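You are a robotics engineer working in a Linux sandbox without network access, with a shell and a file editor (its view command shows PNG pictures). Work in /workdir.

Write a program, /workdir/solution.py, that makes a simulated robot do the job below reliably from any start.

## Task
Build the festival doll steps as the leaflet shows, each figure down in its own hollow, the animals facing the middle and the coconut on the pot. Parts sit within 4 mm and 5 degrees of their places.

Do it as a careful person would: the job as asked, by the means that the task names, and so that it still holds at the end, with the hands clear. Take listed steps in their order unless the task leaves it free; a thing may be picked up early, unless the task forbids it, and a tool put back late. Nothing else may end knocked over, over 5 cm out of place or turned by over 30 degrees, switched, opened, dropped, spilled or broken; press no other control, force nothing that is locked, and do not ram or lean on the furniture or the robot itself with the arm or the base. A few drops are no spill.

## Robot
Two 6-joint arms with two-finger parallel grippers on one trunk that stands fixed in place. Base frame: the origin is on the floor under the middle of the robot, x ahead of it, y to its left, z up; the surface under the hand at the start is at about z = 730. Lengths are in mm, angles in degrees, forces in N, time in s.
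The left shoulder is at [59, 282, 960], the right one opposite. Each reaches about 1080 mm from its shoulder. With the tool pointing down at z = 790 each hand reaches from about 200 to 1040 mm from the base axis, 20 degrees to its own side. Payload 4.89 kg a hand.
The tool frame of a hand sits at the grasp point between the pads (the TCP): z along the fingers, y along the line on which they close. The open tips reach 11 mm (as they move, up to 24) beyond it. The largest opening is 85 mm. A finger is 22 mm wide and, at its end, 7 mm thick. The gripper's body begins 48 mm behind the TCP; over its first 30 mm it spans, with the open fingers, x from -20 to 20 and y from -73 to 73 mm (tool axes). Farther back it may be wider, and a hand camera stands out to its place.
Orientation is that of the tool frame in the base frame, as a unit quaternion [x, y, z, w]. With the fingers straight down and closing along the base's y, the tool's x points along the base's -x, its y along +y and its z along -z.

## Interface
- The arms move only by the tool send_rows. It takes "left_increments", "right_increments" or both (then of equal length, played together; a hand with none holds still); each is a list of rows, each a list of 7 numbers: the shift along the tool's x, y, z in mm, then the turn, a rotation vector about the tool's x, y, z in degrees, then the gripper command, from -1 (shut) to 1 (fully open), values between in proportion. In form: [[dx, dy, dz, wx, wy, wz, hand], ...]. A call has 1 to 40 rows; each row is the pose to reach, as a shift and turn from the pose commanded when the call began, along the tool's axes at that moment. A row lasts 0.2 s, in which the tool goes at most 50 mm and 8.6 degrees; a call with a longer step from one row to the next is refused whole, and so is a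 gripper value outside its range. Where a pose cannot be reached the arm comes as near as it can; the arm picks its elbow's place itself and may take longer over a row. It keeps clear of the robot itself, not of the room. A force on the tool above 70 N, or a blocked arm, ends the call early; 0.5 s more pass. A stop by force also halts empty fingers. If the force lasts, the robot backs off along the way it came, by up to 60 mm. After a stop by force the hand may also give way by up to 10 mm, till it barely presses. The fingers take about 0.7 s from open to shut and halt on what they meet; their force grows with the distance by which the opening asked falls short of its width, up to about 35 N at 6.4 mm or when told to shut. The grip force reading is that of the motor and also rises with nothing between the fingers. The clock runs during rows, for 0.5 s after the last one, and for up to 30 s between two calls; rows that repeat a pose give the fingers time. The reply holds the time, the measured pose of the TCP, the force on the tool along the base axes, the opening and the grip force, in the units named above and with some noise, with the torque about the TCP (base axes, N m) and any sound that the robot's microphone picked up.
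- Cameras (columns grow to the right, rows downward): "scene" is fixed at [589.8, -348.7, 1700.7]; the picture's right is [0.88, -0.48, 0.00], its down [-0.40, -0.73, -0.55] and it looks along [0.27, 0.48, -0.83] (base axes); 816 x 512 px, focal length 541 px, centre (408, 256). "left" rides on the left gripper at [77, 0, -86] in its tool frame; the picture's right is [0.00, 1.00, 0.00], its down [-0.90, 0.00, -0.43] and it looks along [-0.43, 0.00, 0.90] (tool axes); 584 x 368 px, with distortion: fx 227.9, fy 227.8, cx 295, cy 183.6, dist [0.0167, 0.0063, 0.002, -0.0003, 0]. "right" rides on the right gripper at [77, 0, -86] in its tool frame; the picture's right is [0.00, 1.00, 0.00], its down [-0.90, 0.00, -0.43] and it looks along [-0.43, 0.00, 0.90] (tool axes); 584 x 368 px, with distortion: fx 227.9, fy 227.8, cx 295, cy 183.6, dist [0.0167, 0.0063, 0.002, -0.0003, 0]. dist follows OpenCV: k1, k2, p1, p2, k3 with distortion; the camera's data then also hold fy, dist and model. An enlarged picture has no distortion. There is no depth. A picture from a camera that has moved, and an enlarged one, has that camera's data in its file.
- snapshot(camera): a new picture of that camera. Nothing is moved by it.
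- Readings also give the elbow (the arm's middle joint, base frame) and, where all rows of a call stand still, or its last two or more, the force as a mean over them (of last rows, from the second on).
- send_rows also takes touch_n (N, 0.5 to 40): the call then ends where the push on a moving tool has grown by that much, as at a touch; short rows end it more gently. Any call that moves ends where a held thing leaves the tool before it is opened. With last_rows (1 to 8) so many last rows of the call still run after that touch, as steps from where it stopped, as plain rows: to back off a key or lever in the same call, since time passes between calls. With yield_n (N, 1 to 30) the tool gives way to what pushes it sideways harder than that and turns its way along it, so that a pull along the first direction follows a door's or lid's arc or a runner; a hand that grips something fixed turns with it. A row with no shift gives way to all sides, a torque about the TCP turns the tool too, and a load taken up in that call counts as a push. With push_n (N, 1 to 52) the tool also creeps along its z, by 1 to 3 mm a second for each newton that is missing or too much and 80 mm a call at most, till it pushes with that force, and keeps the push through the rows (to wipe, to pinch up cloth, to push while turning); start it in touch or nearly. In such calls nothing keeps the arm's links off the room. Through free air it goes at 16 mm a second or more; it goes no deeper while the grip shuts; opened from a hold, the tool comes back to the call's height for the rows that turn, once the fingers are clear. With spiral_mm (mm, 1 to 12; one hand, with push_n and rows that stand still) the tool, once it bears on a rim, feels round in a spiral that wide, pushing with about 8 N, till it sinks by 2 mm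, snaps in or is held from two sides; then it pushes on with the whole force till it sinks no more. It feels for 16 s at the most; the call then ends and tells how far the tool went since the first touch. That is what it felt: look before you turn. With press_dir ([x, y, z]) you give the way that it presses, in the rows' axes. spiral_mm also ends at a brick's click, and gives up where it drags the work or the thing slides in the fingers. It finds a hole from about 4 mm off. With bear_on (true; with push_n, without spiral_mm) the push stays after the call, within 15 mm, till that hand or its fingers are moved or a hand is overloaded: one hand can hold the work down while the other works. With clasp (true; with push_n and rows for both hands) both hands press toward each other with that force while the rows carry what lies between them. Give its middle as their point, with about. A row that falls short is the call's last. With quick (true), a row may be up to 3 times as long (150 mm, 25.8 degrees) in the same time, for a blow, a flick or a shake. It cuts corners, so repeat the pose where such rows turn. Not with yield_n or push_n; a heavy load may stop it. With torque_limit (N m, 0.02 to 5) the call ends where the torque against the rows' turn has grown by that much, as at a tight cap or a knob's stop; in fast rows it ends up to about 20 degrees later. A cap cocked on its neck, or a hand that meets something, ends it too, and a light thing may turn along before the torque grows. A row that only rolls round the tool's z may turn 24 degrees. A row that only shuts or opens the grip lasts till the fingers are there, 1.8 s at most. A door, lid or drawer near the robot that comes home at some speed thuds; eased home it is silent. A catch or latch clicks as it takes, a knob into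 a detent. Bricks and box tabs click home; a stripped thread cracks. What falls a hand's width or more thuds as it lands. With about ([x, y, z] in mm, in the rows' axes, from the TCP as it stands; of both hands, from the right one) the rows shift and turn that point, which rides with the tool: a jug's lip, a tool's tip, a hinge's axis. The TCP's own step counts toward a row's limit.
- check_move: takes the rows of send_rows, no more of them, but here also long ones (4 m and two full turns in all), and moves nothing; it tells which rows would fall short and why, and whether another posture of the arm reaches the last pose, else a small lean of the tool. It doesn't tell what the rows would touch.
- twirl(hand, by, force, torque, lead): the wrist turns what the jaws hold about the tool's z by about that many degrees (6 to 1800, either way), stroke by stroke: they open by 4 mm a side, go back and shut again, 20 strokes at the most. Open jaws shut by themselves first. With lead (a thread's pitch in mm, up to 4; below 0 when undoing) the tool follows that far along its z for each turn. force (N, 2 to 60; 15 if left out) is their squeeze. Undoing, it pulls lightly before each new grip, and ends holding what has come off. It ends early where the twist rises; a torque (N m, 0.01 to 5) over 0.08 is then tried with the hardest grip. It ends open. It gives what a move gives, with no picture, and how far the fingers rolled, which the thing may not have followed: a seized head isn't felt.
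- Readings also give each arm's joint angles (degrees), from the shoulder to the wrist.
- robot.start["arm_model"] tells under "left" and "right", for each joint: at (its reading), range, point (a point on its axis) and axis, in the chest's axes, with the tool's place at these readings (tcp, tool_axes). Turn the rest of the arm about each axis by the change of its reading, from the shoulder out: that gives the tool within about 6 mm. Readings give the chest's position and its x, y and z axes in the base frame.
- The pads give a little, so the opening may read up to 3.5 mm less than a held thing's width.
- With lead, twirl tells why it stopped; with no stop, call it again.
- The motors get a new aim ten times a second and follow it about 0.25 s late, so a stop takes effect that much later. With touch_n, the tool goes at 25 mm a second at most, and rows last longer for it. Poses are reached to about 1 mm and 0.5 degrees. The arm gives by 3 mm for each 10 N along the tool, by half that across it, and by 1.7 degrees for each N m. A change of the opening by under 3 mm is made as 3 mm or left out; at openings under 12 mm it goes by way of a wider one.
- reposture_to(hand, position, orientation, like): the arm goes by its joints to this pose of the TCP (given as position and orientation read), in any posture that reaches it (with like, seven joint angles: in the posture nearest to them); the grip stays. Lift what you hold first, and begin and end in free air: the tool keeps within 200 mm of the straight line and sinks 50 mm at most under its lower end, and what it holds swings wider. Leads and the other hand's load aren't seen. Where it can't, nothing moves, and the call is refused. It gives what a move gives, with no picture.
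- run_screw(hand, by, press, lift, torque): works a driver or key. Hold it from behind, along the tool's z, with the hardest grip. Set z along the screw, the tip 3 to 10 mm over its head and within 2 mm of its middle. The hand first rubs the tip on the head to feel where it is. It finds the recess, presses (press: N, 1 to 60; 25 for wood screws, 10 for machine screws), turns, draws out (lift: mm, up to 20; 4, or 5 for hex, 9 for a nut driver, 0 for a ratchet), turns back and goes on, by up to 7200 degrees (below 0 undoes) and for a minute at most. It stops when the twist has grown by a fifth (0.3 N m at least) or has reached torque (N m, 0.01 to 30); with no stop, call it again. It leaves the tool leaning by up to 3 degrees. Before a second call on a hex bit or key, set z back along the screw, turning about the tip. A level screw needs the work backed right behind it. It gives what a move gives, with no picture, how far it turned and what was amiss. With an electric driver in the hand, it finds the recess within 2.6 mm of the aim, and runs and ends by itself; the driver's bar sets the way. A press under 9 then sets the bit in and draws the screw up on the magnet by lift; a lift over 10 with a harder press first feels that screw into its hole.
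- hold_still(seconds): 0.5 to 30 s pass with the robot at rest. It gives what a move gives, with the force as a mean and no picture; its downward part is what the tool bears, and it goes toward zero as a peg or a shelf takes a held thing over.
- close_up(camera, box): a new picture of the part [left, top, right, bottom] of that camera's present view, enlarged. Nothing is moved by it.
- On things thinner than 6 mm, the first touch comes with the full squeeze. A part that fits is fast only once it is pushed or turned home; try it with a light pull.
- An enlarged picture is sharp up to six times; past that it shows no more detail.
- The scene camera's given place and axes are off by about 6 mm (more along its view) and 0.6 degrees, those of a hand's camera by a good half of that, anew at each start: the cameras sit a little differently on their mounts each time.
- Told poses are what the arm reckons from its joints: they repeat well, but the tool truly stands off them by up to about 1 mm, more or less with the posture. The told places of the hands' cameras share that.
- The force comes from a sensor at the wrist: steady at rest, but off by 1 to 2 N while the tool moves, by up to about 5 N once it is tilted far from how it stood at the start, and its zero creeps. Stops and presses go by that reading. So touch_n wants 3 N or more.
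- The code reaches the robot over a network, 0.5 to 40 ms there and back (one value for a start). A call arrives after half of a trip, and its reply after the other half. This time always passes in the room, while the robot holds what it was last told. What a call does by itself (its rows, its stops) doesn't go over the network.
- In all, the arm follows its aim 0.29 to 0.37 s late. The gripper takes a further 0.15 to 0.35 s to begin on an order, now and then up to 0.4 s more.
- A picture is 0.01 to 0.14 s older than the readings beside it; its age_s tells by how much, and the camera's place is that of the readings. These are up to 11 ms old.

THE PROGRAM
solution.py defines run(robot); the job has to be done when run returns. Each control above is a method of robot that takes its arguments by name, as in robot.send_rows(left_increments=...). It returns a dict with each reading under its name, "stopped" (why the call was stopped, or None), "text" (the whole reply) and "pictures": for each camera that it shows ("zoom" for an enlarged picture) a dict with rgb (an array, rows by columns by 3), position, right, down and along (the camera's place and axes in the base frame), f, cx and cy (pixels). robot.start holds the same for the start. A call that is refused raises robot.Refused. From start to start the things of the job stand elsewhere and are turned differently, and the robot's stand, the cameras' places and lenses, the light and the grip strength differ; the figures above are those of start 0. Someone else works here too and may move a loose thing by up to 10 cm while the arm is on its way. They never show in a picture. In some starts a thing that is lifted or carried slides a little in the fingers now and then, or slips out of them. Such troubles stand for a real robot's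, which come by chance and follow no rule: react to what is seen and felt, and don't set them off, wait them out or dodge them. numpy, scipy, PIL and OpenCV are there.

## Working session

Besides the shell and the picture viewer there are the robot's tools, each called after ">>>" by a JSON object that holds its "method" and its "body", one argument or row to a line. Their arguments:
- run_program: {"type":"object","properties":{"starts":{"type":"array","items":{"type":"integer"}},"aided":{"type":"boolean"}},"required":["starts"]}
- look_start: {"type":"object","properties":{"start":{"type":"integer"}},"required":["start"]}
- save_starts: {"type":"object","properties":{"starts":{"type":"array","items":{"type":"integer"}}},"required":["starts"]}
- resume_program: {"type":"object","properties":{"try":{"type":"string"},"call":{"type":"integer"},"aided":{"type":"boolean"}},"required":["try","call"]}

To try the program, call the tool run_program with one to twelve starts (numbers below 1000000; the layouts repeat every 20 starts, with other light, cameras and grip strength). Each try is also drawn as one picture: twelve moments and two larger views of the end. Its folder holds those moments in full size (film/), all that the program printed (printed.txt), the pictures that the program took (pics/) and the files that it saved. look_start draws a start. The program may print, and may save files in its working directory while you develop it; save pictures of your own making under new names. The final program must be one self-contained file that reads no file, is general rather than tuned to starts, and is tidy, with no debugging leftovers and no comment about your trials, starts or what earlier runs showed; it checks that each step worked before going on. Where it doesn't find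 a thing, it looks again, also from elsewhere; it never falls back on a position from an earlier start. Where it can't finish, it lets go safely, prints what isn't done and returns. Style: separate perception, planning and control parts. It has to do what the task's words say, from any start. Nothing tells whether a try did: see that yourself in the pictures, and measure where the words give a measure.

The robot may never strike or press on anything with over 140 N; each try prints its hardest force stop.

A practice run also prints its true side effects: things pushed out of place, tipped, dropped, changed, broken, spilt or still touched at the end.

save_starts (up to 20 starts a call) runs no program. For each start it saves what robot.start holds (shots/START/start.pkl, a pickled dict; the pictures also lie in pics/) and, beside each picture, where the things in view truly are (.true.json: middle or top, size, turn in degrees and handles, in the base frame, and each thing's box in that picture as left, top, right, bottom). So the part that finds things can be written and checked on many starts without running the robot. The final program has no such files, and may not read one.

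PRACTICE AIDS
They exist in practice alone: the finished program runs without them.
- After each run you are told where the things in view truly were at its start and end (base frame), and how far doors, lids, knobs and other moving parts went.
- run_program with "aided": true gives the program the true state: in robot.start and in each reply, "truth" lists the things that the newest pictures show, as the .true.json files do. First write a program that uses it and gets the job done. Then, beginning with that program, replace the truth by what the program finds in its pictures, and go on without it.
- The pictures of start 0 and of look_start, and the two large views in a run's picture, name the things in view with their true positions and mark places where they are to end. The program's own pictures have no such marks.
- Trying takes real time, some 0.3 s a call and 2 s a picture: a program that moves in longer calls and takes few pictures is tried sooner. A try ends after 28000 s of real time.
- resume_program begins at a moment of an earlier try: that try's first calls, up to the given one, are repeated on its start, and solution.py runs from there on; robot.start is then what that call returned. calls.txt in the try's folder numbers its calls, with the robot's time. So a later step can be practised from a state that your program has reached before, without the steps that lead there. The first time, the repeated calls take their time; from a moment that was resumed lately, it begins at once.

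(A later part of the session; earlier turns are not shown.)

```bash
cd /workdir && cat src/e_world.py
```

```text
# =============================================================================
# Perception: keeping track of the things
# =============================================================================

GOOD_MATCH = 0.27
FALLEN_SPREAD = (4, 4, 3, 8, 8, 8)


def resting_spread(kind):
    """How far a thing that stands upright may be off along and about the base's axes."""
    return 3, 3, 1.2, 0.3, 0.3, 8 if kind.is_figure else 2


def held_spread(kind):
    """How far a held thing may be off along and about the axes of the pads."""
    rocking = 2.5 if kind.is_figure else 0.4
    return 2, 0.5, 3, rocking, 4, rocking


@dataclass(eq=False)
class Thing:
    kind: Kind
    pose: np.ndarray

    @property
    def part(self):
        return self.kind.shape, self.pose

    @property
    def middle(self):
        return carry(self.pose, self.kind.shape.middle)

    def corners(self, margin=0.0):
        low, high = self.kind.shape.low - margin, self.kind.shape.high + margin
        return carry(self.pose, box(*np.c_[low, high].ravel()))


class World:
    """What is known of the things on the table."""

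    def __init__(self):
        self.things, self.strays = [], []
        self.places = leaflet_places()
        self.fixtures = [(Solids([box(560, 1400, -700, 1000, TABLE_Z - 40, TABLE_Z)]), np.eye(4))]
        self.unexplored = [(Solids([box(600, 1400, -700, 1000, TABLE_Z, TABLE_Z + 140)]), np.eye(4))]

    def all(self, *kinds):
        return [thing for thing in self.things if thing.kind in kinds]

    @property
    def base(self):
        return self.all(BASE)[0]

    @property
    def stand(self):
        return [self.base] + [place.thing for place in self.places if place.thing]

    def missing(self, kinds):
        return [kind for kind in kinds if len(self.all(kind)) < kind.count]

    def forget(self, thing):
        """Takes a part off the map; it stays among the strays till one of its kind turns up."""
        self.strays.append(thing)
        if thing is not self.base:
            self.things.remove(thing)
        for place in self.places:
            if place.thing is thing:
                place.thing = None

    def add(self, thing):
        self.things.append(thing)
        if strays := [stray for stray in self.strays if stray.kind is thing.kind]:
            self.strays.remove(min(strays, key=lambda stray: apart(stray.pose, thing.pose)[0]))
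        for place in self.places:
            if place.kind is thing.kind and not place.thing and self.fits(place, thing):
                place.thing = thing

    def loose(self, *kinds):
        return [thing for thing in self.all(*kinds) if thing not in self.stand]

    def parts(self, without=()):
        return [thing.part for thing in self.things if thing not in without]

    def obstacles(self, without=()):
        zones = [(Solids([lathe([(130, 0), (130, stray.kind.shape.high[2])], 8)]), shift(*stray.middle[:2], TRAY_Z)) for stray in self.strays]
        return self.parts(without) + self.fixtures + self.unexplored + zones

    def bearer(self, place):
        return place.bearer.thing if place.bearer else self.base

    def crowding(self, kind, pose, reach):
        """The loose parts within reach of such a thing at this pose, the nearest first."""
        points = carry(pose, kind.shape.face_points[::3])
        gaps = {thing: thing.kind.shape.gap(carry(inverse(thing.pose), points)).min() for thing in self.loose(*PARTS)}
        return sorted((thing for thing in gaps if gaps[thing] < reach), key=gaps.get)

    def seat(self, place):
        if place.bearer is None:
            return self.base.pose @ place.offset
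        return (place.bearer.thing.pose if place.bearer.thing else self.seat(place.bearer)) @ place.offset

    def seats(self, place):
        return [self.seat(place) @ spin for spin in place.kind.spins]

    def nearest_seat(self, place, pose):
        return min(self.seats(place), key=lambda seat: apart(seat, pose)[1])

    def move_stand(self, motion):
        for thing in self.stand:
            thing.pose = motion @ thing.pose

    def relief(self):
        """A function that gives the height of the known things under each of many points."""
        corner, cell, heights = np.array([300, -800]), 5, np.full((240, 380), TABLE_Z, np.float32)

        def cells(points):
            return tuple(np.moveaxis(np.clip((points[..., :2] - corner) / cell, 0, np.array(heights.shape) - 1).astype(int), -1, 0))

        for shape, pose in self.parts():
            points = carry(pose, np.vstack([shape.face_points, shape.edge_points]))
            np.maximum.at(heights, cells(points), points[:, 2])
        heights = cv2.morphologyEx(heights, cv2.MORPH_CLOSE, np.ones((3, 3)))
        return lambda points: heights[cells(points)]

    def fits(self, place, thing, leniency=1.0):
        distance, angle = apart(self.nearest_seat(place, thing.pose), thing.pose)
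        return distance < 3 * leniency and (angle if thing.kind.fold else lean(thing.pose)) < 4 * leniency

    def is_taken(self, thing):
        """Whether a thing would lie inside a known one."""
        shape = thing.kind.shape
        points = carry(thing.pose, (shape.face_points - 2 * shape.face_normals)[::5])
        for other in self.things:
            if np.linalg.norm(other.middle - thing.middle) < other.kind.shape.radius + shape.radius:
                inside = other.kind.shape.gap(carry(inverse(other.pose), points)) < -1
                if inside.mean() > (0.35 if thing.kind.is_figure and other.kind in (BASE, TREAD) else 0.15):
                    return True
        return False


class Perception:
    """Takes pictures and finds the things in them."""

    def __init__(self, robot, hands, world):
        self.robot, self.hands, self.world = robot, hands, world
        self.corrections = {name: np.eye(4) for name in robot.start["pictures"]}
        self.gains = {name: np.ones(3) for name in robot.start["pictures"]}
        self.whole = {name: View(name, picture, np.eye(4), np.ones(3), []) for name, picture in robot.start["pictures"].items()}

    def look(self, camera, points=None):
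        """A new picture, enlarged about the points."""
        whole = self.whole[camera]
        low, high = np.zeros(2), whole.size
        if points is not None:
            told = self.hands[camera].pose @ CAMERA_ON_TOOL if camera in self.hands else whole.told
            pixels = np.clip(whole.project(points, told @ self.corrections[camera]), 0, whole.size)
            size = np.minimum(np.maximum(np.ptp(pixels, axis=0) + 8, whole.size / 5), whole.size)
            low = np.clip((pixels.min(0) + pixels.max(0) - size) / 2, 0, whole.size - size)
            high = low + size
        picture = self.robot.close_up(camera=camera, box=[float(v) for v in (*low, *high)])["pictures"]["zoom"]
        robot_parts = [(gripper(round(hand.width) + 1, name != camera), hand.pose) for name, hand in self.hands.items()]
        robot_parts += [(hand.arm.solids(hand.joints), np.eye(4)) for name, hand in self.hands.items() if name != camera]
        return View(camera, picture, self.corrections[camera], self.gains[camera], robot_parts)

    def look_over(self, camera, area, tiles):
        """Enlarged pictures of an area, so many along each of its sides."""
        middle, first, second = area
        centres = (2 * np.arange(tiles) + 1) / tiles - 1
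        first, second, reach = np.array(first), np.array(second), 1 / tiles + 25 / np.linalg.norm(first)
        return [self.look(camera, middle + box(a - reach, a + reach, b - reach, b + reach, -1, 1) @ np.array([first, second, 25 * Z]) + 20 * Z)
                for a in centres for b in centres]

    def match(self, thing, views, pose=None):
        """How well the pictures bear out a thing (0 to 1), or None if it hardly shows."""
        shape, pose, others = thing.kind.shape, thing.pose if pose is None else pose, self.world.parts([thing])
        edges, length = edge_support(shape, pose, views, others)
        colours = colour_support(shape, pose, views, others)
        return None if length < 2 * shape.radius else edges * (1 if thing.kind in KEPT_ON else colours)

    def is_borne_out(self, thing, views):
        return (score := self.match(thing, views)) is None or score > GOOD_MATCH

    def calibrate(self, camera, views):
        """Finds how a hand's camera sits on its mount and tints its pictures, from several views of the base."""
        base = Guess([self.world.base.part], self.world.base.pose, (10, 10, 1, 0.15, 0.15, 3))
        step = fit([base], views, reaches=(12, 9, 6, 4, 2, 1, 0.8), loose_cameras={camera: (4, 4, 10, 0.5, 0.5, 0.5)})[camera]
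        if edge_support(BASE.shape, base.pose, views)[0] < 0.65:
            return False
        self.corrections[camera] = self.corrections[camera] @ twist(step)
        self.world.base.pose = base.pose
        top = carry(base.pose, grid(BASE_HEIGHT * Z, 60 * X, 80 * Y, 10))
        tint = np.median(np.vstack([view.read(view.smooth, view.project(top)[None])[0] for view in views]), axis=0)
        self.gains[camera] = self.gains[camera] * BASE_TINT * tint[1] / tint
        return True

    def seeds(self, kind, views, area, fallen):
        """Many poses in which such a thing may lie in an area, mostly where its colours show."""
        shape, relief, rng = kind.shape, self.world.relief(), np.random.default_rng(len(views))
        places = grid(*area, 4)
        places[:, 2] = relief(places) if fallen else area[0][2]
        evidence = colour_evidence(shape, views, places + min(shape.middle[2], 15 if fallen else np.inf) * Z) + 1e-3
        likelihood = (evidence / evidence.max()) ** (6 if kind.is_figure else 2)
        count = (8000 if kind.is_figure else 40000) * (6 if fallen else 1)
        places = places[rng.choice(len(places), count, p=likelihood / likelihood.sum())]
        rotations = Rotation.from_rotvec(rng.uniform(0, 2 * np.pi, (count, 1)) * Z)
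        if fallen:
            tipping = rng.normal(size=(count, 3)) * rng.choice((0.01, 0.01, 0.1, 0.25, 1.0), (count, 1))
            rests = np.array(kind.rests)[rng.integers(len(kind.rests), size=count), :3, :3]
            rotations = rotations * Rotation.from_rotvec(tipping) * Rotation.from_matrix(rests)
        poses = np.tile(np.eye(4, dtype=np.float32), (count, 1, 1))
        poses[:, :3, :3] = rotations.as_matrix()
        poses[:, :3, 3] = places - poses[:, :3, :3] @ shape.middle * (1, 1, 0)
        if fallen:
            probes = np.vstack([points[rng.choice(len(points), 24)] for points in (shape.corners, shape.face_points)]).astype(np.float32)
            for some in np.array_split(poses, count // 4000):
                points = probes @ some[:, :3, :3].transpose(0, 2, 1) + some[:, None, :3, 3]
                sunk = np.sort(relief(points) - points[..., 2], axis=1)
                some[:, 2, 3] += sunk[np.arange(len(some)), rng.choice((-1, -1, -3, -8), len(some))]
        return poses

    def candidates(self, kind, views, area, fallen):
        """Likely poses of such a thing in an area, fitted to the pictures."""
        shape, seeds = kind.shape, self.seeds(kind, views, area, fallen)
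        freedom, spread = ((1, 1, 1, 1, 1, 1), FALLEN_SPREAD) if fallen else ((1, 1, 0, 0, 0, 1), resting_spread(kind))
        poses = best_poses(kind, views, seeds, 4 if kind.is_figure else 7, freedom, 10 if fallen else kind.count + 3)
        flips = [shift(*shape.middle) @ turn(axis, 180) @ shift(*-shape.middle) for axis in (X, Y, Z) if fallen and not kind.is_figure]
        for pose in poses[:1] if kind in KEPT_ON else poses:
            guesses = [Guess([(shape, pose @ flip)], shift(*carry(pose, shape.middle)), spread) for flip in [np.eye(4)] + flips]
            for guess in guesses:
                fit([guess], views, self.world.parts())
            yield max((guess.pose for guess in guesses), key=lambda pose: not flips or self.evidence(shape, pose, views))

    def evidence(self, shape, pose, views):
        """Grows with how much of the pictures a shape explains."""
        share, length = edge_support(shape, pose, views, self.world.parts())
        return share * np.sqrt(length) * colour_support(shape, pose, views, self.world.parts())

    def discover(self, kinds, views, area, fallen=False):
        """Adds the missing things of these kinds that show in an area, the clearest first, and gives them."""
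        world, known = self.world, len(self.world.things)
        for view in views:
            view.discount(world.parts())
        options = [Thing(kind, pose) for kind in world.missing(kinds) for pose in self.candidates(kind, views, area, fallen)]
        for bar in (1.7 * GOOD_MATCH, 1.3 * GOOD_MATCH, GOOD_MATCH):
            options = [thing for thing in options if world.missing([thing.kind]) and not world.is_taken(thing)]
            scores = {thing: (self.match(thing, views) or 0) * (1 if lean(thing.pose) < 10 else 0.85) for thing in options}
            for thing in sorted(options, key=scores.get, reverse=True):
                if scores[thing] > bar and world.missing([thing.kind]) and not world.is_taken(thing):
                    world.add(thing)
        return world.things[known:]

    def refit(self, thing, views, pivot, spread, ranges):
        """How well a thing matches, and where, when it is let shift along and turn about the pivot's axes within these ranges."""
        shape, rng = thing.kind.shape, np.random.default_rng(0)
        steps = rng.uniform(-1, 1, (3000, 6)) * ranges * np.repeat((1, min(1, 45 / shape.radius)), 3)
        seeds = np.tile(np.eye(4), (len(steps), 1, 1))
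        seeds[:, :3, 3], seeds[:, :3, :3] = steps[:, :3], Rotation.from_rotvec(steps[:, 3:], degrees=True).as_matrix()
        starts = best_poses(thing.kind, views, pivot @ seeds @ inverse(pivot) @ thing.pose, 2, np.sign(ranges), 3, pivot[:3, :3])
        options = []
        for start in (thing.pose, *starts):
            guess = Guess([thing.part], pivot, spread, untwist(inverse(pivot) @ start @ inverse(thing.pose) @ pivot))
            fit([guess], views, self.world.parts([thing]), (3, 2, 1.2, 0.8))
            options.append((self.match(thing, views, guess.pose) or 0, guess.pose))
        return max(options, key=lambda option: option[0] / (1 + sum(apart(option[1], thing.pose)) / 80))

    def refit_lying(self, thing, views):
        if lean(thing.pose) > 4 or any(hand.load is thing for hand in self.hands.values()):
            return self.refit(thing, views, shift(*thing.middle), FALLEN_SPREAD, (6, 6, 4, 12, 12, 12))
        return self.refit(thing, views, shift(*thing.middle), resting_spread(thing.kind), (12, 12, 0, 0, 0, 25 * (thing.kind.fold > 0)))

    def locate(self, thing, views):
        """Corrects the pose of a thing that should be about where it was; tells whether it is there."""
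        score, pose = self.refit_lying(thing, views)
        if score > GOOD_MATCH:
            thing.pose = pose
        return score > GOOD_MATCH

    def locate_held(self, hand, views):
        """Corrects the pose of the held thing, which may have slid between the pads; tells whether it shows there."""
        score, pose = self.refit(hand.load, views, hand.pads, held_spread(hand.load.kind), (14, 0, 14, 0, 25, 0))
        if score > GOOD_MATCH:
            hand.regard(pose)
        return score > GOOD_MATCH

    def locate_stand(self, views, area):
        """Finds the base anew, and takes what is built on it along."""
        world, stand, known = self.world, self.world.stand, self.world.things
        world.things = [thing for thing in known if thing not in stand]
        self.discover([BASE], views, area)
        found, world.things = world.all(BASE), known
        if found and apart(found[0].pose, world.base.pose)[1] < 60:
            world.move_stand(found[0].pose @ inverse(world.base.pose))

    def gone(self, views, middle, reach):
        """The parts about a point that should show in the pictures and do not."""
        held = [hand.load for hand in self.hands.values()]
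        things = [thing for thing in self.world.all(*PARTS) if thing not in held
                  and np.linalg.norm(thing.middle - middle) < reach + thing.kind.shape.radius]
        return [thing for thing in things if colour_support(*thing.part, views, self.world.parts([thing])) < 0.4
                and self.exposure(thing, views) > 0.55 and self.refit_lying(thing, views)[0] < 0.7 * GOOD_MATCH]

    def exposure(self, thing, views):
        """The share of a thing that nothing hides, in the picture that shows most of it."""
        points = carry(thing.pose, thing.kind.shape.face_points[::4])
        return max(view.shows(points, self.world.parts([thing])).mean() for view in views)

    def fit_with_stand(self, place, thing, guesses, views, reaches):
        """Fits the stand about a place, along with the guesses for a thing. The first picture sets the frame."""
        world = self.world
        things = [other for other in world.stand if other is not thing
                  and (not other.kind.is_figure or place.bearer and other is place.bearer.thing)]
        stand = Guess([other.part for other in things], shift(*world.seat(place)[:3, 3]), (3, 3, 1.5, 0.3, 0.3, 1))
        loose = {view.camera: (1.5, 1.5, 1.5, 0.25, 0.25, 0.25) for view in views if view.camera != views[0].camera}
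        fit(guesses + [stand], views, world.parts(things + [thing] * len(guesses)), reaches, loose)
        world.move_stand(stand.motion)

    def measure(self, hand, place, views):
        """Corrects the poses of the held thing and of the stand; tells whether the pictures bear out each."""
        thing = hand.load
        if len(views) > 1:
            self.fit_with_stand(place, thing, [], views, (6, 4, 2.5, 1.5))
        self.locate_held(hand, views)
        held = Guess([thing.part], hand.pads, held_spread(thing.kind))
        self.fit_with_stand(place, thing, [held], views, (4, 2.5, 1.5, 0.8, 0.8))
        hand.regard(held.pose)
        return self.is_borne_out(thing, views), self.is_borne_out(self.world.bearer(place), views)

    def locate_placed(self, place, views):
        """Measures a thing on its place against the stand; tells whether it shows there."""
        thing = place.thing
        if len(views) > 1:
            self.fit_with_stand(place, thing, [], views, (4, 2.5, 1.5))
        guess = Guess([thing.part], thing.pose, (2, 2, 0.8, 0.5, 0.5, 3))
        self.fit_with_stand(place, thing, [guess], views, (3, 1.5, 0.8))
        thing.pose = guess.pose
        return self.is_borne_out(thing, views)
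```

```bash
cd /workdir && cat src/f_planning.py
```

```text
# =============================================================================
# Planning
# =============================================================================

RELEASE_GAP = 5.0
LIFT = 22.0
TRAVEL_ROOM = 18.0
ROOMY, NARROW = 0.08, 0.035
ALOFT = {"left": shift(680, 330, 1060) @ TOOL_DOWN, "right": shift(680, -120, 1060) @ TOOL_DOWN}
DETOUR = 25.0
HAND_OVERS = np.array([shift(*point) @ turn(Z, yaw) @ turn(X, tilt) @ turn(Y, pitch)
                       for point in ((760, -60, 900), (720, 0, 950), (760, 0, 1010), (700, 100, 1040))
                       for yaw in range(0, 360, 30) for tilt in range(0, 360, 45) for pitch in (0, 45, -45, 90, -90)])


@dataclass(eq=False)
class Grasp:
    """The tool's pose in the frame of a thing, the width there, how far back the fingers are clear of it,
    how much wider they may open, and how often the thing held so would not go into its place."""
    pose: np.ndarray
    width: float
    back: float
    cost: float
    play: float
    setbacks: int = 0


@functools.cache
def grasps_of(kind):
    found = []
    for pinch in kind.pinches:
        fingers = gripper_points(round(pinch.width + 3))
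        for tilt, roll, depth, yaw in itertools.product(pinch.tilts, (0, 180), pinch.depths, pinch.turns):
            pose = shift(*pinch.point) @ pinch.lie @ aimed(yaw, tilt, roll) @ shift(0, 0, depth - fingertip(pinch.width))
            if tilt == 0 and roll or not pinch.in_recess and kind.shape.gap(carry(pose, fingers)).min() < 0:
                continue
            local = carry(inverse(pose), kind.shape.edge_points)
            back = np.clip(fingertip(pinch.width) - local[np.abs(local[:, 0]) < 16, 2].min() + 14, 36, 70)
            cost = pinch.cost + (tilt / pinch.tilting) ** 2 + roll / 360 + pinch.depths.index(depth)
            found.append(Grasp(pose, pinch.width, back, cost, pinch.play))
    return found


def aimed(azimuth, tilt, roll):
    """The tool pointing down, tilted toward the azimuth and rolled."""
    return turn(Z, azimuth) @ turn(Y, -tilt) @ TOOL_DOWN @ turn(Z, roll)


def looking_at(target, distance, azimuth, tilt, roll):
    """The tool's pose at which its camera has the target just clear of the fingers."""
    return shift(*target) @ aimed(azimuth, tilt, roll) @ shift(*-carry(CAMERA_ON_TOOL, distance * unit((0, -0.1, 1))))


def hover_shift(kind, base_pose):
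    """From a thing's seat to where it waits for a look."""
    return (kind.entry + 12) * Z + (11 * base_pose[:3, 1] if kind is SIDE else -9 * base_pose[:3, 0])


class Room:
    """Obstacles, and how near an arm comes to them."""

    def __init__(self, parts):
        self.parts = parts
        corners = [carry(pose, solids.corners) for solids, pose in parts]
        self.bounds = [(c.min(0), c.max(0)) for c in corners]

    def gaps(self, points, limit):
        gaps = np.full(len(points), limit, np.float32)
        low, high = points.min(0) - limit, points.max(0) + limit
        x, y, z = np.ascontiguousarray(points.T)
        for (solids, pose), (a, b) in zip(self.parts, self.bounds):
            if (a < high).all() and (b > low).all():
                near = np.flatnonzero((z < b[2] + limit) & (y > a[1] - limit) & (y < b[1] + limit) & (x > a[0] - limit) & (x < b[0] + limit))
                for some in np.split(near, np.arange(20000, len(near), 20000)) if len(near) else ():
                    gaps[some] = np.minimum(gaps[some], solids.gap(carry(inverse(pose), points[some])))
        return gaps

    def clearance(self, arm, joints, points, limit):
        """For each row of joint angles, the least gap to the links and to the given points of the tool frame."""
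        tools = arm.tool(joints).astype(np.float32)
        swept = np.asarray(points, np.float32) @ tools[:, :3, :3].transpose(0, 2, 1) + tools[:, None, :3, 3]
        centres, radii = arm.balls(joints)
        links = self.gaps(centres.reshape(-1, 3), limit + radii.max()).reshape(len(tools), -1) - radii
        return np.minimum(self.gaps(swept.reshape(-1, 3), limit).reshape(len(tools), -1).min(1), links.min(1))

    def blocks_sight(self, eyes, target):
        blocked = np.zeros(len(eyes), bool)
        for solids, pose in self.parts:
            blocked |= solids.hides(carry(inverse(pose), eyes), carry(inverse(pose), target))
        return blocked


def cheaper(*options):
    return min(options, key=lambda option: option[0])


def body_of(hand, joints=None):
    """An arm with its hand, as obstacles."""
    joints = hand.joints if joints is None else joints
    return [(hand.arm.solids(joints), np.eye(4)), (gripper(round(max(hand.width, hand.opening))), hand.arm.tool(joints)[0])]


def load_points(kind, grasp):
    return carry(inverse(grasp.pose), np.vstack([kind.shape.edge_points[::4], kind.shape.face_points[::6]]))


class Planner:
    """Chooses hands, grasps, places to look from and ways through the room."""

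    def __init__(self, hands, world):
        self.hands, self.world = hands, world
        self.failures = collections.Counter()

    def other(self, hand):
        return next(other for other in self.hands.values() if other is not hand)

    def swept_points(self, hand):
        widths = {round(hand.width)} | (set() if hand.load else {round(hand.opening)})
        points = [gripper_points(width)[::2] for width in widths]
        return np.vstack(points + ([load_points(hand.load.kind, hand.grasp)] if hand.load else []))

    def route(self, hand, origin, target, widening):
        """Joint angles of the corners of a free way between two poses, or None.
        The gap asked for grows by `widening` for each mm away from the ends."""
        arm, points = hand.arm, self.swept_points(hand)
        room = Room(self.world.obstacles([hand.load]) + body_of(self.other(hand)))
        (start, goal), reachable = arm.solve([origin, target])
        room_at = room.clearance(arm, [start, goal], points, TRAVEL_ROOM)
        if not reachable[1] or room_at[1] < -1:
            return None

        def is_free(a, b):
            joints = np.linspace(a, b, int(np.abs(b - a) @ (1.3, 1.3, 0.9, 0.45, 0.35, 0.2)) + 2)
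            tools = arm.tool(joints)
            needed = np.full(len(joints), TRAVEL_ROOM - 0.5)
            for end, gap in zip((origin, target), room_at):
                needed = np.minimum(needed, min(gap - 0.1 / widening, 6) + widening * np.linalg.norm(tools[:, :3, 3] - end[:3, 3], axis=1))
            return all((room.clearance(arm, joints[k::4], points, TRAVEL_ROOM) >= needed[k::4]).all() for k in range(min(4, len(joints))))

        def exits(joints, pose):
            raised = [joints + angle * np.array([0, -1, 0, -1, 0, 0]) for angle in (3, 6, 10, 15)]
            straight = [arm.solve(way) for d in (40, 90) for way in (shift(0, 0, d) @ pose, pose @ shift(0, 0, -d))]
            ways = [[joints]] + [[joints, via] for via in raised] + [[joints, via[0]] for via, ok in straight if ok[0]]
            ways = [way for way in ways if is_free(way[0], way[-1])]
            higher = [way + [way[-1] + angle * np.array([0, -1, 0.4, -0.6, 0, 0])] for way in ways[1:] for angle in (8, 16)]
            return ways + higher

        if is_free(start, goal):
            return [start, goal]
        ways = [out + back[::-1] for out, back in itertools.product(exits(start, origin), exits(goal, target))]
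        ways.sort(key=lambda way: np.sum(np.max(np.abs(np.diff(way, axis=0)) * (3, 3, 2, 1, 1, 1), axis=1)) + 10 * len(way))
        checked = {}
        for way in ways:
            if all(checked[key] if (key := (*a, *b)) in checked else checked.setdefault(key, is_free(a, b)) for a, b in zip(way, way[1:])):
                return way
        return None

    def any_route(self, hand, target):
        """A roomy way, or else a narrow one, or else one that first leads up clear of everything."""
        if route := self.route(hand, hand.pose, target, ROOMY) or self.route(hand, hand.pose, target, NARROW):
            return route
        down = self.route(hand, ALOFT[hand.name], target, NARROW)
        up = down and self.route(hand, hand.pose, ALOFT[hand.name], NARROW)
        return up and up + down[1:]

    def viewpoint(self, hand, target, wishes):
        """The first of the wished (distance, azimuth, tilt, roll) from which the hand can look at the target."""
        room = Room(self.world.obstacles([hand.load]) + (body_of(self.other(hand)) if self.other(hand).load else []))
        for wish in wishes:
            pose = looking_at(target, *wish)
            joints, reachable = hand.arm.solve(pose)
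            if reachable[0] and joints[0, 2] > 18 and room.clearance(hand.arm, joints, gripper_points(85), 20)[0] > 15:
                return pose
        return None

    def is_clear(self, hand, pose, thing, width):
        """Whether the hand can take this pose at this opening and meet nothing but the thing."""
        joints, reachable = hand.arm.solve(pose)
        return reachable[0] and Room(self.world.obstacles([thing])).clearance(hand.arm, joints, gripper_points(round(width)), 2)[0] > -1

    def station_costs(self, arm, kind, poses, grasps, rise, room):
        """The cost of taking or leaving a thing at each of the poses (rows) by each of the grasps (columns)."""
        tools = (np.array(poses)[:, None] @ np.array([grasp.pose for grasp in grasps])).reshape(-1, 4, 4)
        widths, backs = np.tile([(round(grasp.width + RELEASE_GAP), grasp.back) for grasp in grasps], (len(poses), 1)).T
        _, first, copies = np.unique(np.c_[(tools.reshape(-1, 16) * 20 + 0.013).round(), widths], axis=0, return_index=True, return_inverse=True)
        tools, widths, backs = tools[first], widths[first], backs[first]
        stops = np.tile(tools, (4, 1, 1, 1))
        stops[1, :, :3, 3] += rise
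        stops[2:, :, :3, 3] -= np.multiply.outer((0.4, 1.0), backs[:, None] * tools[:, :3, 2])
        joints, reachable = arm.solve(stops)
        strain = arm.strain(joints).reshape(4, -1).max(0)
        joints = joints.reshape(4, -1, 6)
        alive = reachable.reshape(4, -1).all(0) & (np.ptp(joints, axis=0).max(1) < 40)
        gaps = np.full(len(tools), 8.0)
        for (stop, stride), width in itertools.product([(joints[0], 12)] + [(stop, 1) for stop in joints], np.unique(widths)):
            some = np.flatnonzero(alive & (widths == width))
            if len(some):
                gaps[some] = np.minimum(gaps[some], room.clearance(arm, stop[some], gripper_points(int(width))[::stride], 8))
                alive &= gaps > 1.2
        costs = np.where(alive, strain + ((8 - gaps) / 2.5) ** 2, np.inf)
        if np.ptp(np.array(poses)[:, :3, 3], axis=0).max() < 1:
            eyes = (stops[1] @ CAMERA_ON_TOOL)[alive, :3, 3]
            costs[alive] += 4 * room.blocks_sight(eyes, carry(poses[0], kind.shape.middle) + rise)
        return costs[copies.ravel()].reshape(len(poses), -1)

    def seat_costs(self, hand, place, grasps, without):
        rise = hover_shift(place.kind, self.world.base.pose)
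        return self.station_costs(hand.arm, place.kind, self.world.seats(place), grasps, rise, Room(self.world.obstacles(without)))

    def own_costs(self, hand, thing, grasps):
        return np.array([grasp.cost + 10 * self.failures[hand, thing, grasp] for grasp in grasps])

    def take_costs(self, hand, thing, grasps):
        room = Room(self.world.obstacles([thing]))
        return self.station_costs(hand.arm, thing.kind, [thing.pose], grasps, LIFT * Z, room)[0] + self.own_costs(hand, thing, grasps)

    def turning_costs(self, place, thing):
        """For each seat, a cost of turning the thing round to it."""
        return np.array([apart(seat, thing.pose)[1] / (200 if thing.kind.is_figure else 40) for seat in self.world.seats(place)])

    def picks(self, things, limit=np.inf):
        """The ways to take one of the things, as (cost, hand, thing, grasp), the cheapest first."""
        options = []
        for hand, thing in itertools.product(self.hands.values(), things):
            grasps = [grasp for grasp in grasps_of(thing.kind) if grasp.cost < limit]
            options += [(cost, hand, thing, grasp) for grasp, cost in zip(grasps, self.take_costs(hand, thing, grasps)) if np.isfinite(cost)]
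        return sorted(options, key=lambda option: option[0])

    def choose_pick(self, place, things):
        """The hand, thing and grasp that lead to the place best: straight, by a hand-over or by setting it down."""
        best = np.inf, None
        for limit, enough in ((5, 10), (np.inf, DETOUR)):
            options = self.picks(things, limit)
            for (hand, thing), group in itertools.groupby(sorted(options, key=lambda o: (o[1].name, id(o[2]))), lambda o: o[1:3]):
                costs, _, _, grasps = zip(*group)
                costs = (self.seat_costs(hand, place, grasps, [thing]).T + self.turning_costs(place, thing)).min(1) + costs
                best = cheaper(best, (costs.min() + 1.5 * (hand.name == "right"), (hand, thing, grasps[costs.argmin()])))
            if best[0] < enough:
                return best[1]
        onward = functools.cache(lambda thing: self.onward_costs(place, thing))
        for cost, hand, thing, grasp in options[:3] + options[3::len(options) // 12 + 1]:
            if cost + 10 < best[0]:
                best = cheaper(best, (cost + 10 + self.choose_regrasp(hand, thing, grasp, onward(thing))[0], (hand, thing, grasp)))
                if best[0] < cost + 10 + DETOUR:
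                    break
        return best[1]

    def choose_clearing(self, things):
        """The hand, thing and grasp by which one of the things can be set aside, or None."""
        for thing in things:
            for _, hand, _, grasp in self.picks([thing])[:30:6]:
                if np.isfinite(self.choose_spot(hand, thing, grasp)[0]):
                    return hand, thing, grasp
        return None

    def choose_seat(self, hand, place):
        """The cost of the seat that the hand reaches best with the thing as it holds it, and that seat."""
        costs = self.seat_costs(hand, place, [hand.grasp], [hand.load])[:, 0]
        best = np.argmin(costs + self.turning_costs(place, hand.load))
        return costs[best], self.world.seats(place)[best]

    def onward_costs(self, place, thing):
        """For each hand and grasp, the cost of going on to the place; a figure may do so by yet another grasp."""
        grasps = grasps_of(place.kind)
        detours = np.array([DETOUR + 2 * grasp.cost if thing.kind.is_figure else np.inf for grasp in grasps])
        return {hand: np.minimum(self.seat_costs(hand, place, grasps, [thing]).min(0), detours + 5 * (hand.name == "right"))
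                + self.own_costs(hand, thing, grasps) for hand in self.hands.values()}

    def choose_regrasp(self, hand, thing, grasp, onward):
        """The cost of the best change of grasp, the thing's pose for it and, for a hand-over, the other hand's grasp."""
        best = np.inf, None, None
        if thing.kind.is_figure or thing.kind is TREAD:
            best = *self.choose_spot(hand, thing, grasp, onward), None
        if best[0] > DETOUR or lean(best[1]) > 1:
            best = cheaper(best, self.choose_hand_over(hand, thing, grasp, onward[self.other(hand)]))
        if not thing.kind.is_figure and best[0] == np.inf:
            costs = self.own_costs(self.other(hand), thing, grasps_of(thing.kind))
            best = self.choose_hand_over(hand, thing, grasp, costs + DETOUR, onward[hand])
        return best

    def choose_spot(self, hand, thing, grasp, onward=None):
        """The cost and the pose of the best free spot on a tray for setting the thing down and going on from there."""
        room, kind, grasps = Room(self.world.obstacles([thing])), thing.kind, grasps_of(thing.kind)
        trays = self.world.all(BOARD_TRAY, FIGURE_TRAY)
        crowd = Room(self.world.parts([thing] + trays) + self.world.fixtures[1:])
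        rests = [min((rest @ spin for spin in kind.spins), key=lambda pose: (pose @ grasp.pose)[2, 2]) for rest in kind.rests]
        rests = [rest for rest in rests if (rest @ grasp.pose)[2, 2] < -0.15]
        spots = [carry(tray.pose, grid(tray.kind.shape.high * Z, 120 * X, 105 * Y, 30)) for tray in trays]
        spots = [some[np.argsort(np.abs(some[:, 1] - 200) / 30 + np.abs(some[:, 0] - 730) / 10 - crowd.gaps(some + 5 * Z, 80))[:20:4]] for some in spots]
        best = np.inf, None
        for rank, (spot, rest) in enumerate(itertools.product(np.stack(spots, axis=1).reshape(-1, 3), rests)):
            poses = [shift(*spot) @ turn(Z, yaw) @ shift(*-carry(rest, kind.shape.middle) * (1, 1, 0)) @ rest for yaw in range(0, 360, 30)]
            poses = [pose for pose in poses if crowd.gaps(carry(pose, kind.shape.face_points[::4]), 20).min() > 12]
            if not poses:
                continue
            costs = self.station_costs(hand.arm, kind, poses, [grasp], LIFT * Z, room)[:, 0] / 2 + 12 * (lean(rest) > 1)
            if onward and np.isfinite(costs).any():
                tools = rest @ np.array([grasp.pose for grasp in grasps])
                usable = (tools[:, 2, 2] < -0.5) & (np.abs(tools[:, 2, 1]) < 0.3)
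                costs += np.min([(self.station_costs(taker.arm, kind, poses, [grasps[k] for k in good], LIFT * Z, room) / 2 + after[good]).min(1)
                                 for taker, after in onward.items() for good in [np.argsort(after + 999 * ~usable)[:16]]], axis=0)
            best = cheaper(best, (costs.min(), poses[costs.argmin()]))
            if best[0] < 8 + 4 * rank / len(rests):
                break
        return best

    def choose_hand_over(self, giver, thing, grasp, onward, returned=None):
        """The cost of the best hand-over, the thing's pose in the air for it, and the other hand's grasp.
        Where the giver's own onward costs are given, the thing has to be handed back."""
        taker, grasps = self.other(giver), grasps_of(thing.kind)
        room = Room(self.world.obstacles([thing]))
        held_by, least_gap = gripper(round(grasp.width + 2 * RELEASE_GAP)), 6 if thing.kind.is_figure else 15
        points = np.vstack([gripper_points(round(grasp.width)), load_points(thing.kind, grasp)])
        poses = HAND_OVERS @ shift(*-thing.kind.shape.middle)
        giving, reachable = giver.arm.solve(poses @ grasp.pose)
        poses, giving = poses[reachable], giving[reachable]
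        ease = giver.arm.strain(giving) + poses[:, 2, 3] / 100 - 2 * poses[:, 2, 2] + (poses @ grasp.pose)[:, 2, 2]
        for k in np.argsort(onward)[:400]:
            second = grasps[k]
            fingers = gripper_points(round(second.width + 2 * RELEASE_GAP))
            if onward[k] == np.inf or not len(poses):
                break
            if held_by.gap(carry(inverse(grasp.pose) @ second.pose, fingers)).min() < least_gap or \
                    returned is not None and self.choose_hand_over(taker, thing, second, returned)[0] == np.inf:
                continue
            taking, reachable = taker.arm.solve(poses @ second.pose)
            before, ready = taker.arm.solve(poses @ second.pose @ shift(0, 0, -second.back))
            costs = np.where(reachable & ready & (np.abs(taking - before).max(1) < 30), ease + taker.arm.strain(taking), np.inf)
            for j in [j for j in np.argsort(costs)[:10] if costs[j] < 20]:
                giving_room, taking_room = (Room(room.parts + body_of(*other)[:1]) for other in ((taker, taking[j]), (giver, giving[j])))
                if giving_room.clearance(giver.arm, giving[j], points, 25)[0] > 20 and \
                        taking_room.clearance(taker.arm, [taking[j], before[j]], fingers, 30).min() > 25:
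                    return onward[k], poses[j], second
        return np.inf, None, None

    def opening_for(self, hand, thing, grasp):
        """As wide an opening for taking the thing as its neighbours allow."""
        room = Room(self.world.obstacles([thing]))
        joints = hand.arm.solve(thing.pose @ grasp.pose)[0]
        gaps = {extra: room.clearance(hand.arm, joints, gripper_points(round(grasp.width + extra)), 8)[0] for extra in (16, 12, 8)}
        extra = max(gaps, key=lambda extra: min(gaps[extra] + 0.01 * extra, extra / 2))
        return min(grasp.width + min(extra, grasp.play), FULL_OPENING)

    def base_shift(self):
        """The pull on the base, often none, that lets the arch be fetched past the sides and put on them."""
        world, grasps = self.world, grasps_of(ARCH)
        base, arch = world.base, world.all(ARCH)[0]
        left, right, behind = (world.seat(place) for place in world.places[:3])
        options = []
        for distance in (0, 15, 25, 35, 44):
            pull = shift(*-distance * base.pose[:3, 0])
            if distance and Room(world.parts(world.stand)).gaps(carry(pull @ base.pose, BASE.shape.edge_points), 10).min() < 4:
                break
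            room = Room(world.obstacles([base, arch] + world.all(SIDE)) + [(SIDE.shape, pull @ left), (SIDE.shape, pull @ right)])
            cost = sum(min(99, *(self.station_costs(hand.arm, ARCH, [pose], grasps, rise, room).min() for hand in self.hands.values()))
                       for pose, rise in ((arch.pose, LIFT * Z), (pull @ behind, hover_shift(ARCH, base.pose))))
            options.append((cost + (distance > 0) * 2 + distance / 30, distance))
        return -min(options)[1] * base.pose[:3, 0]
```

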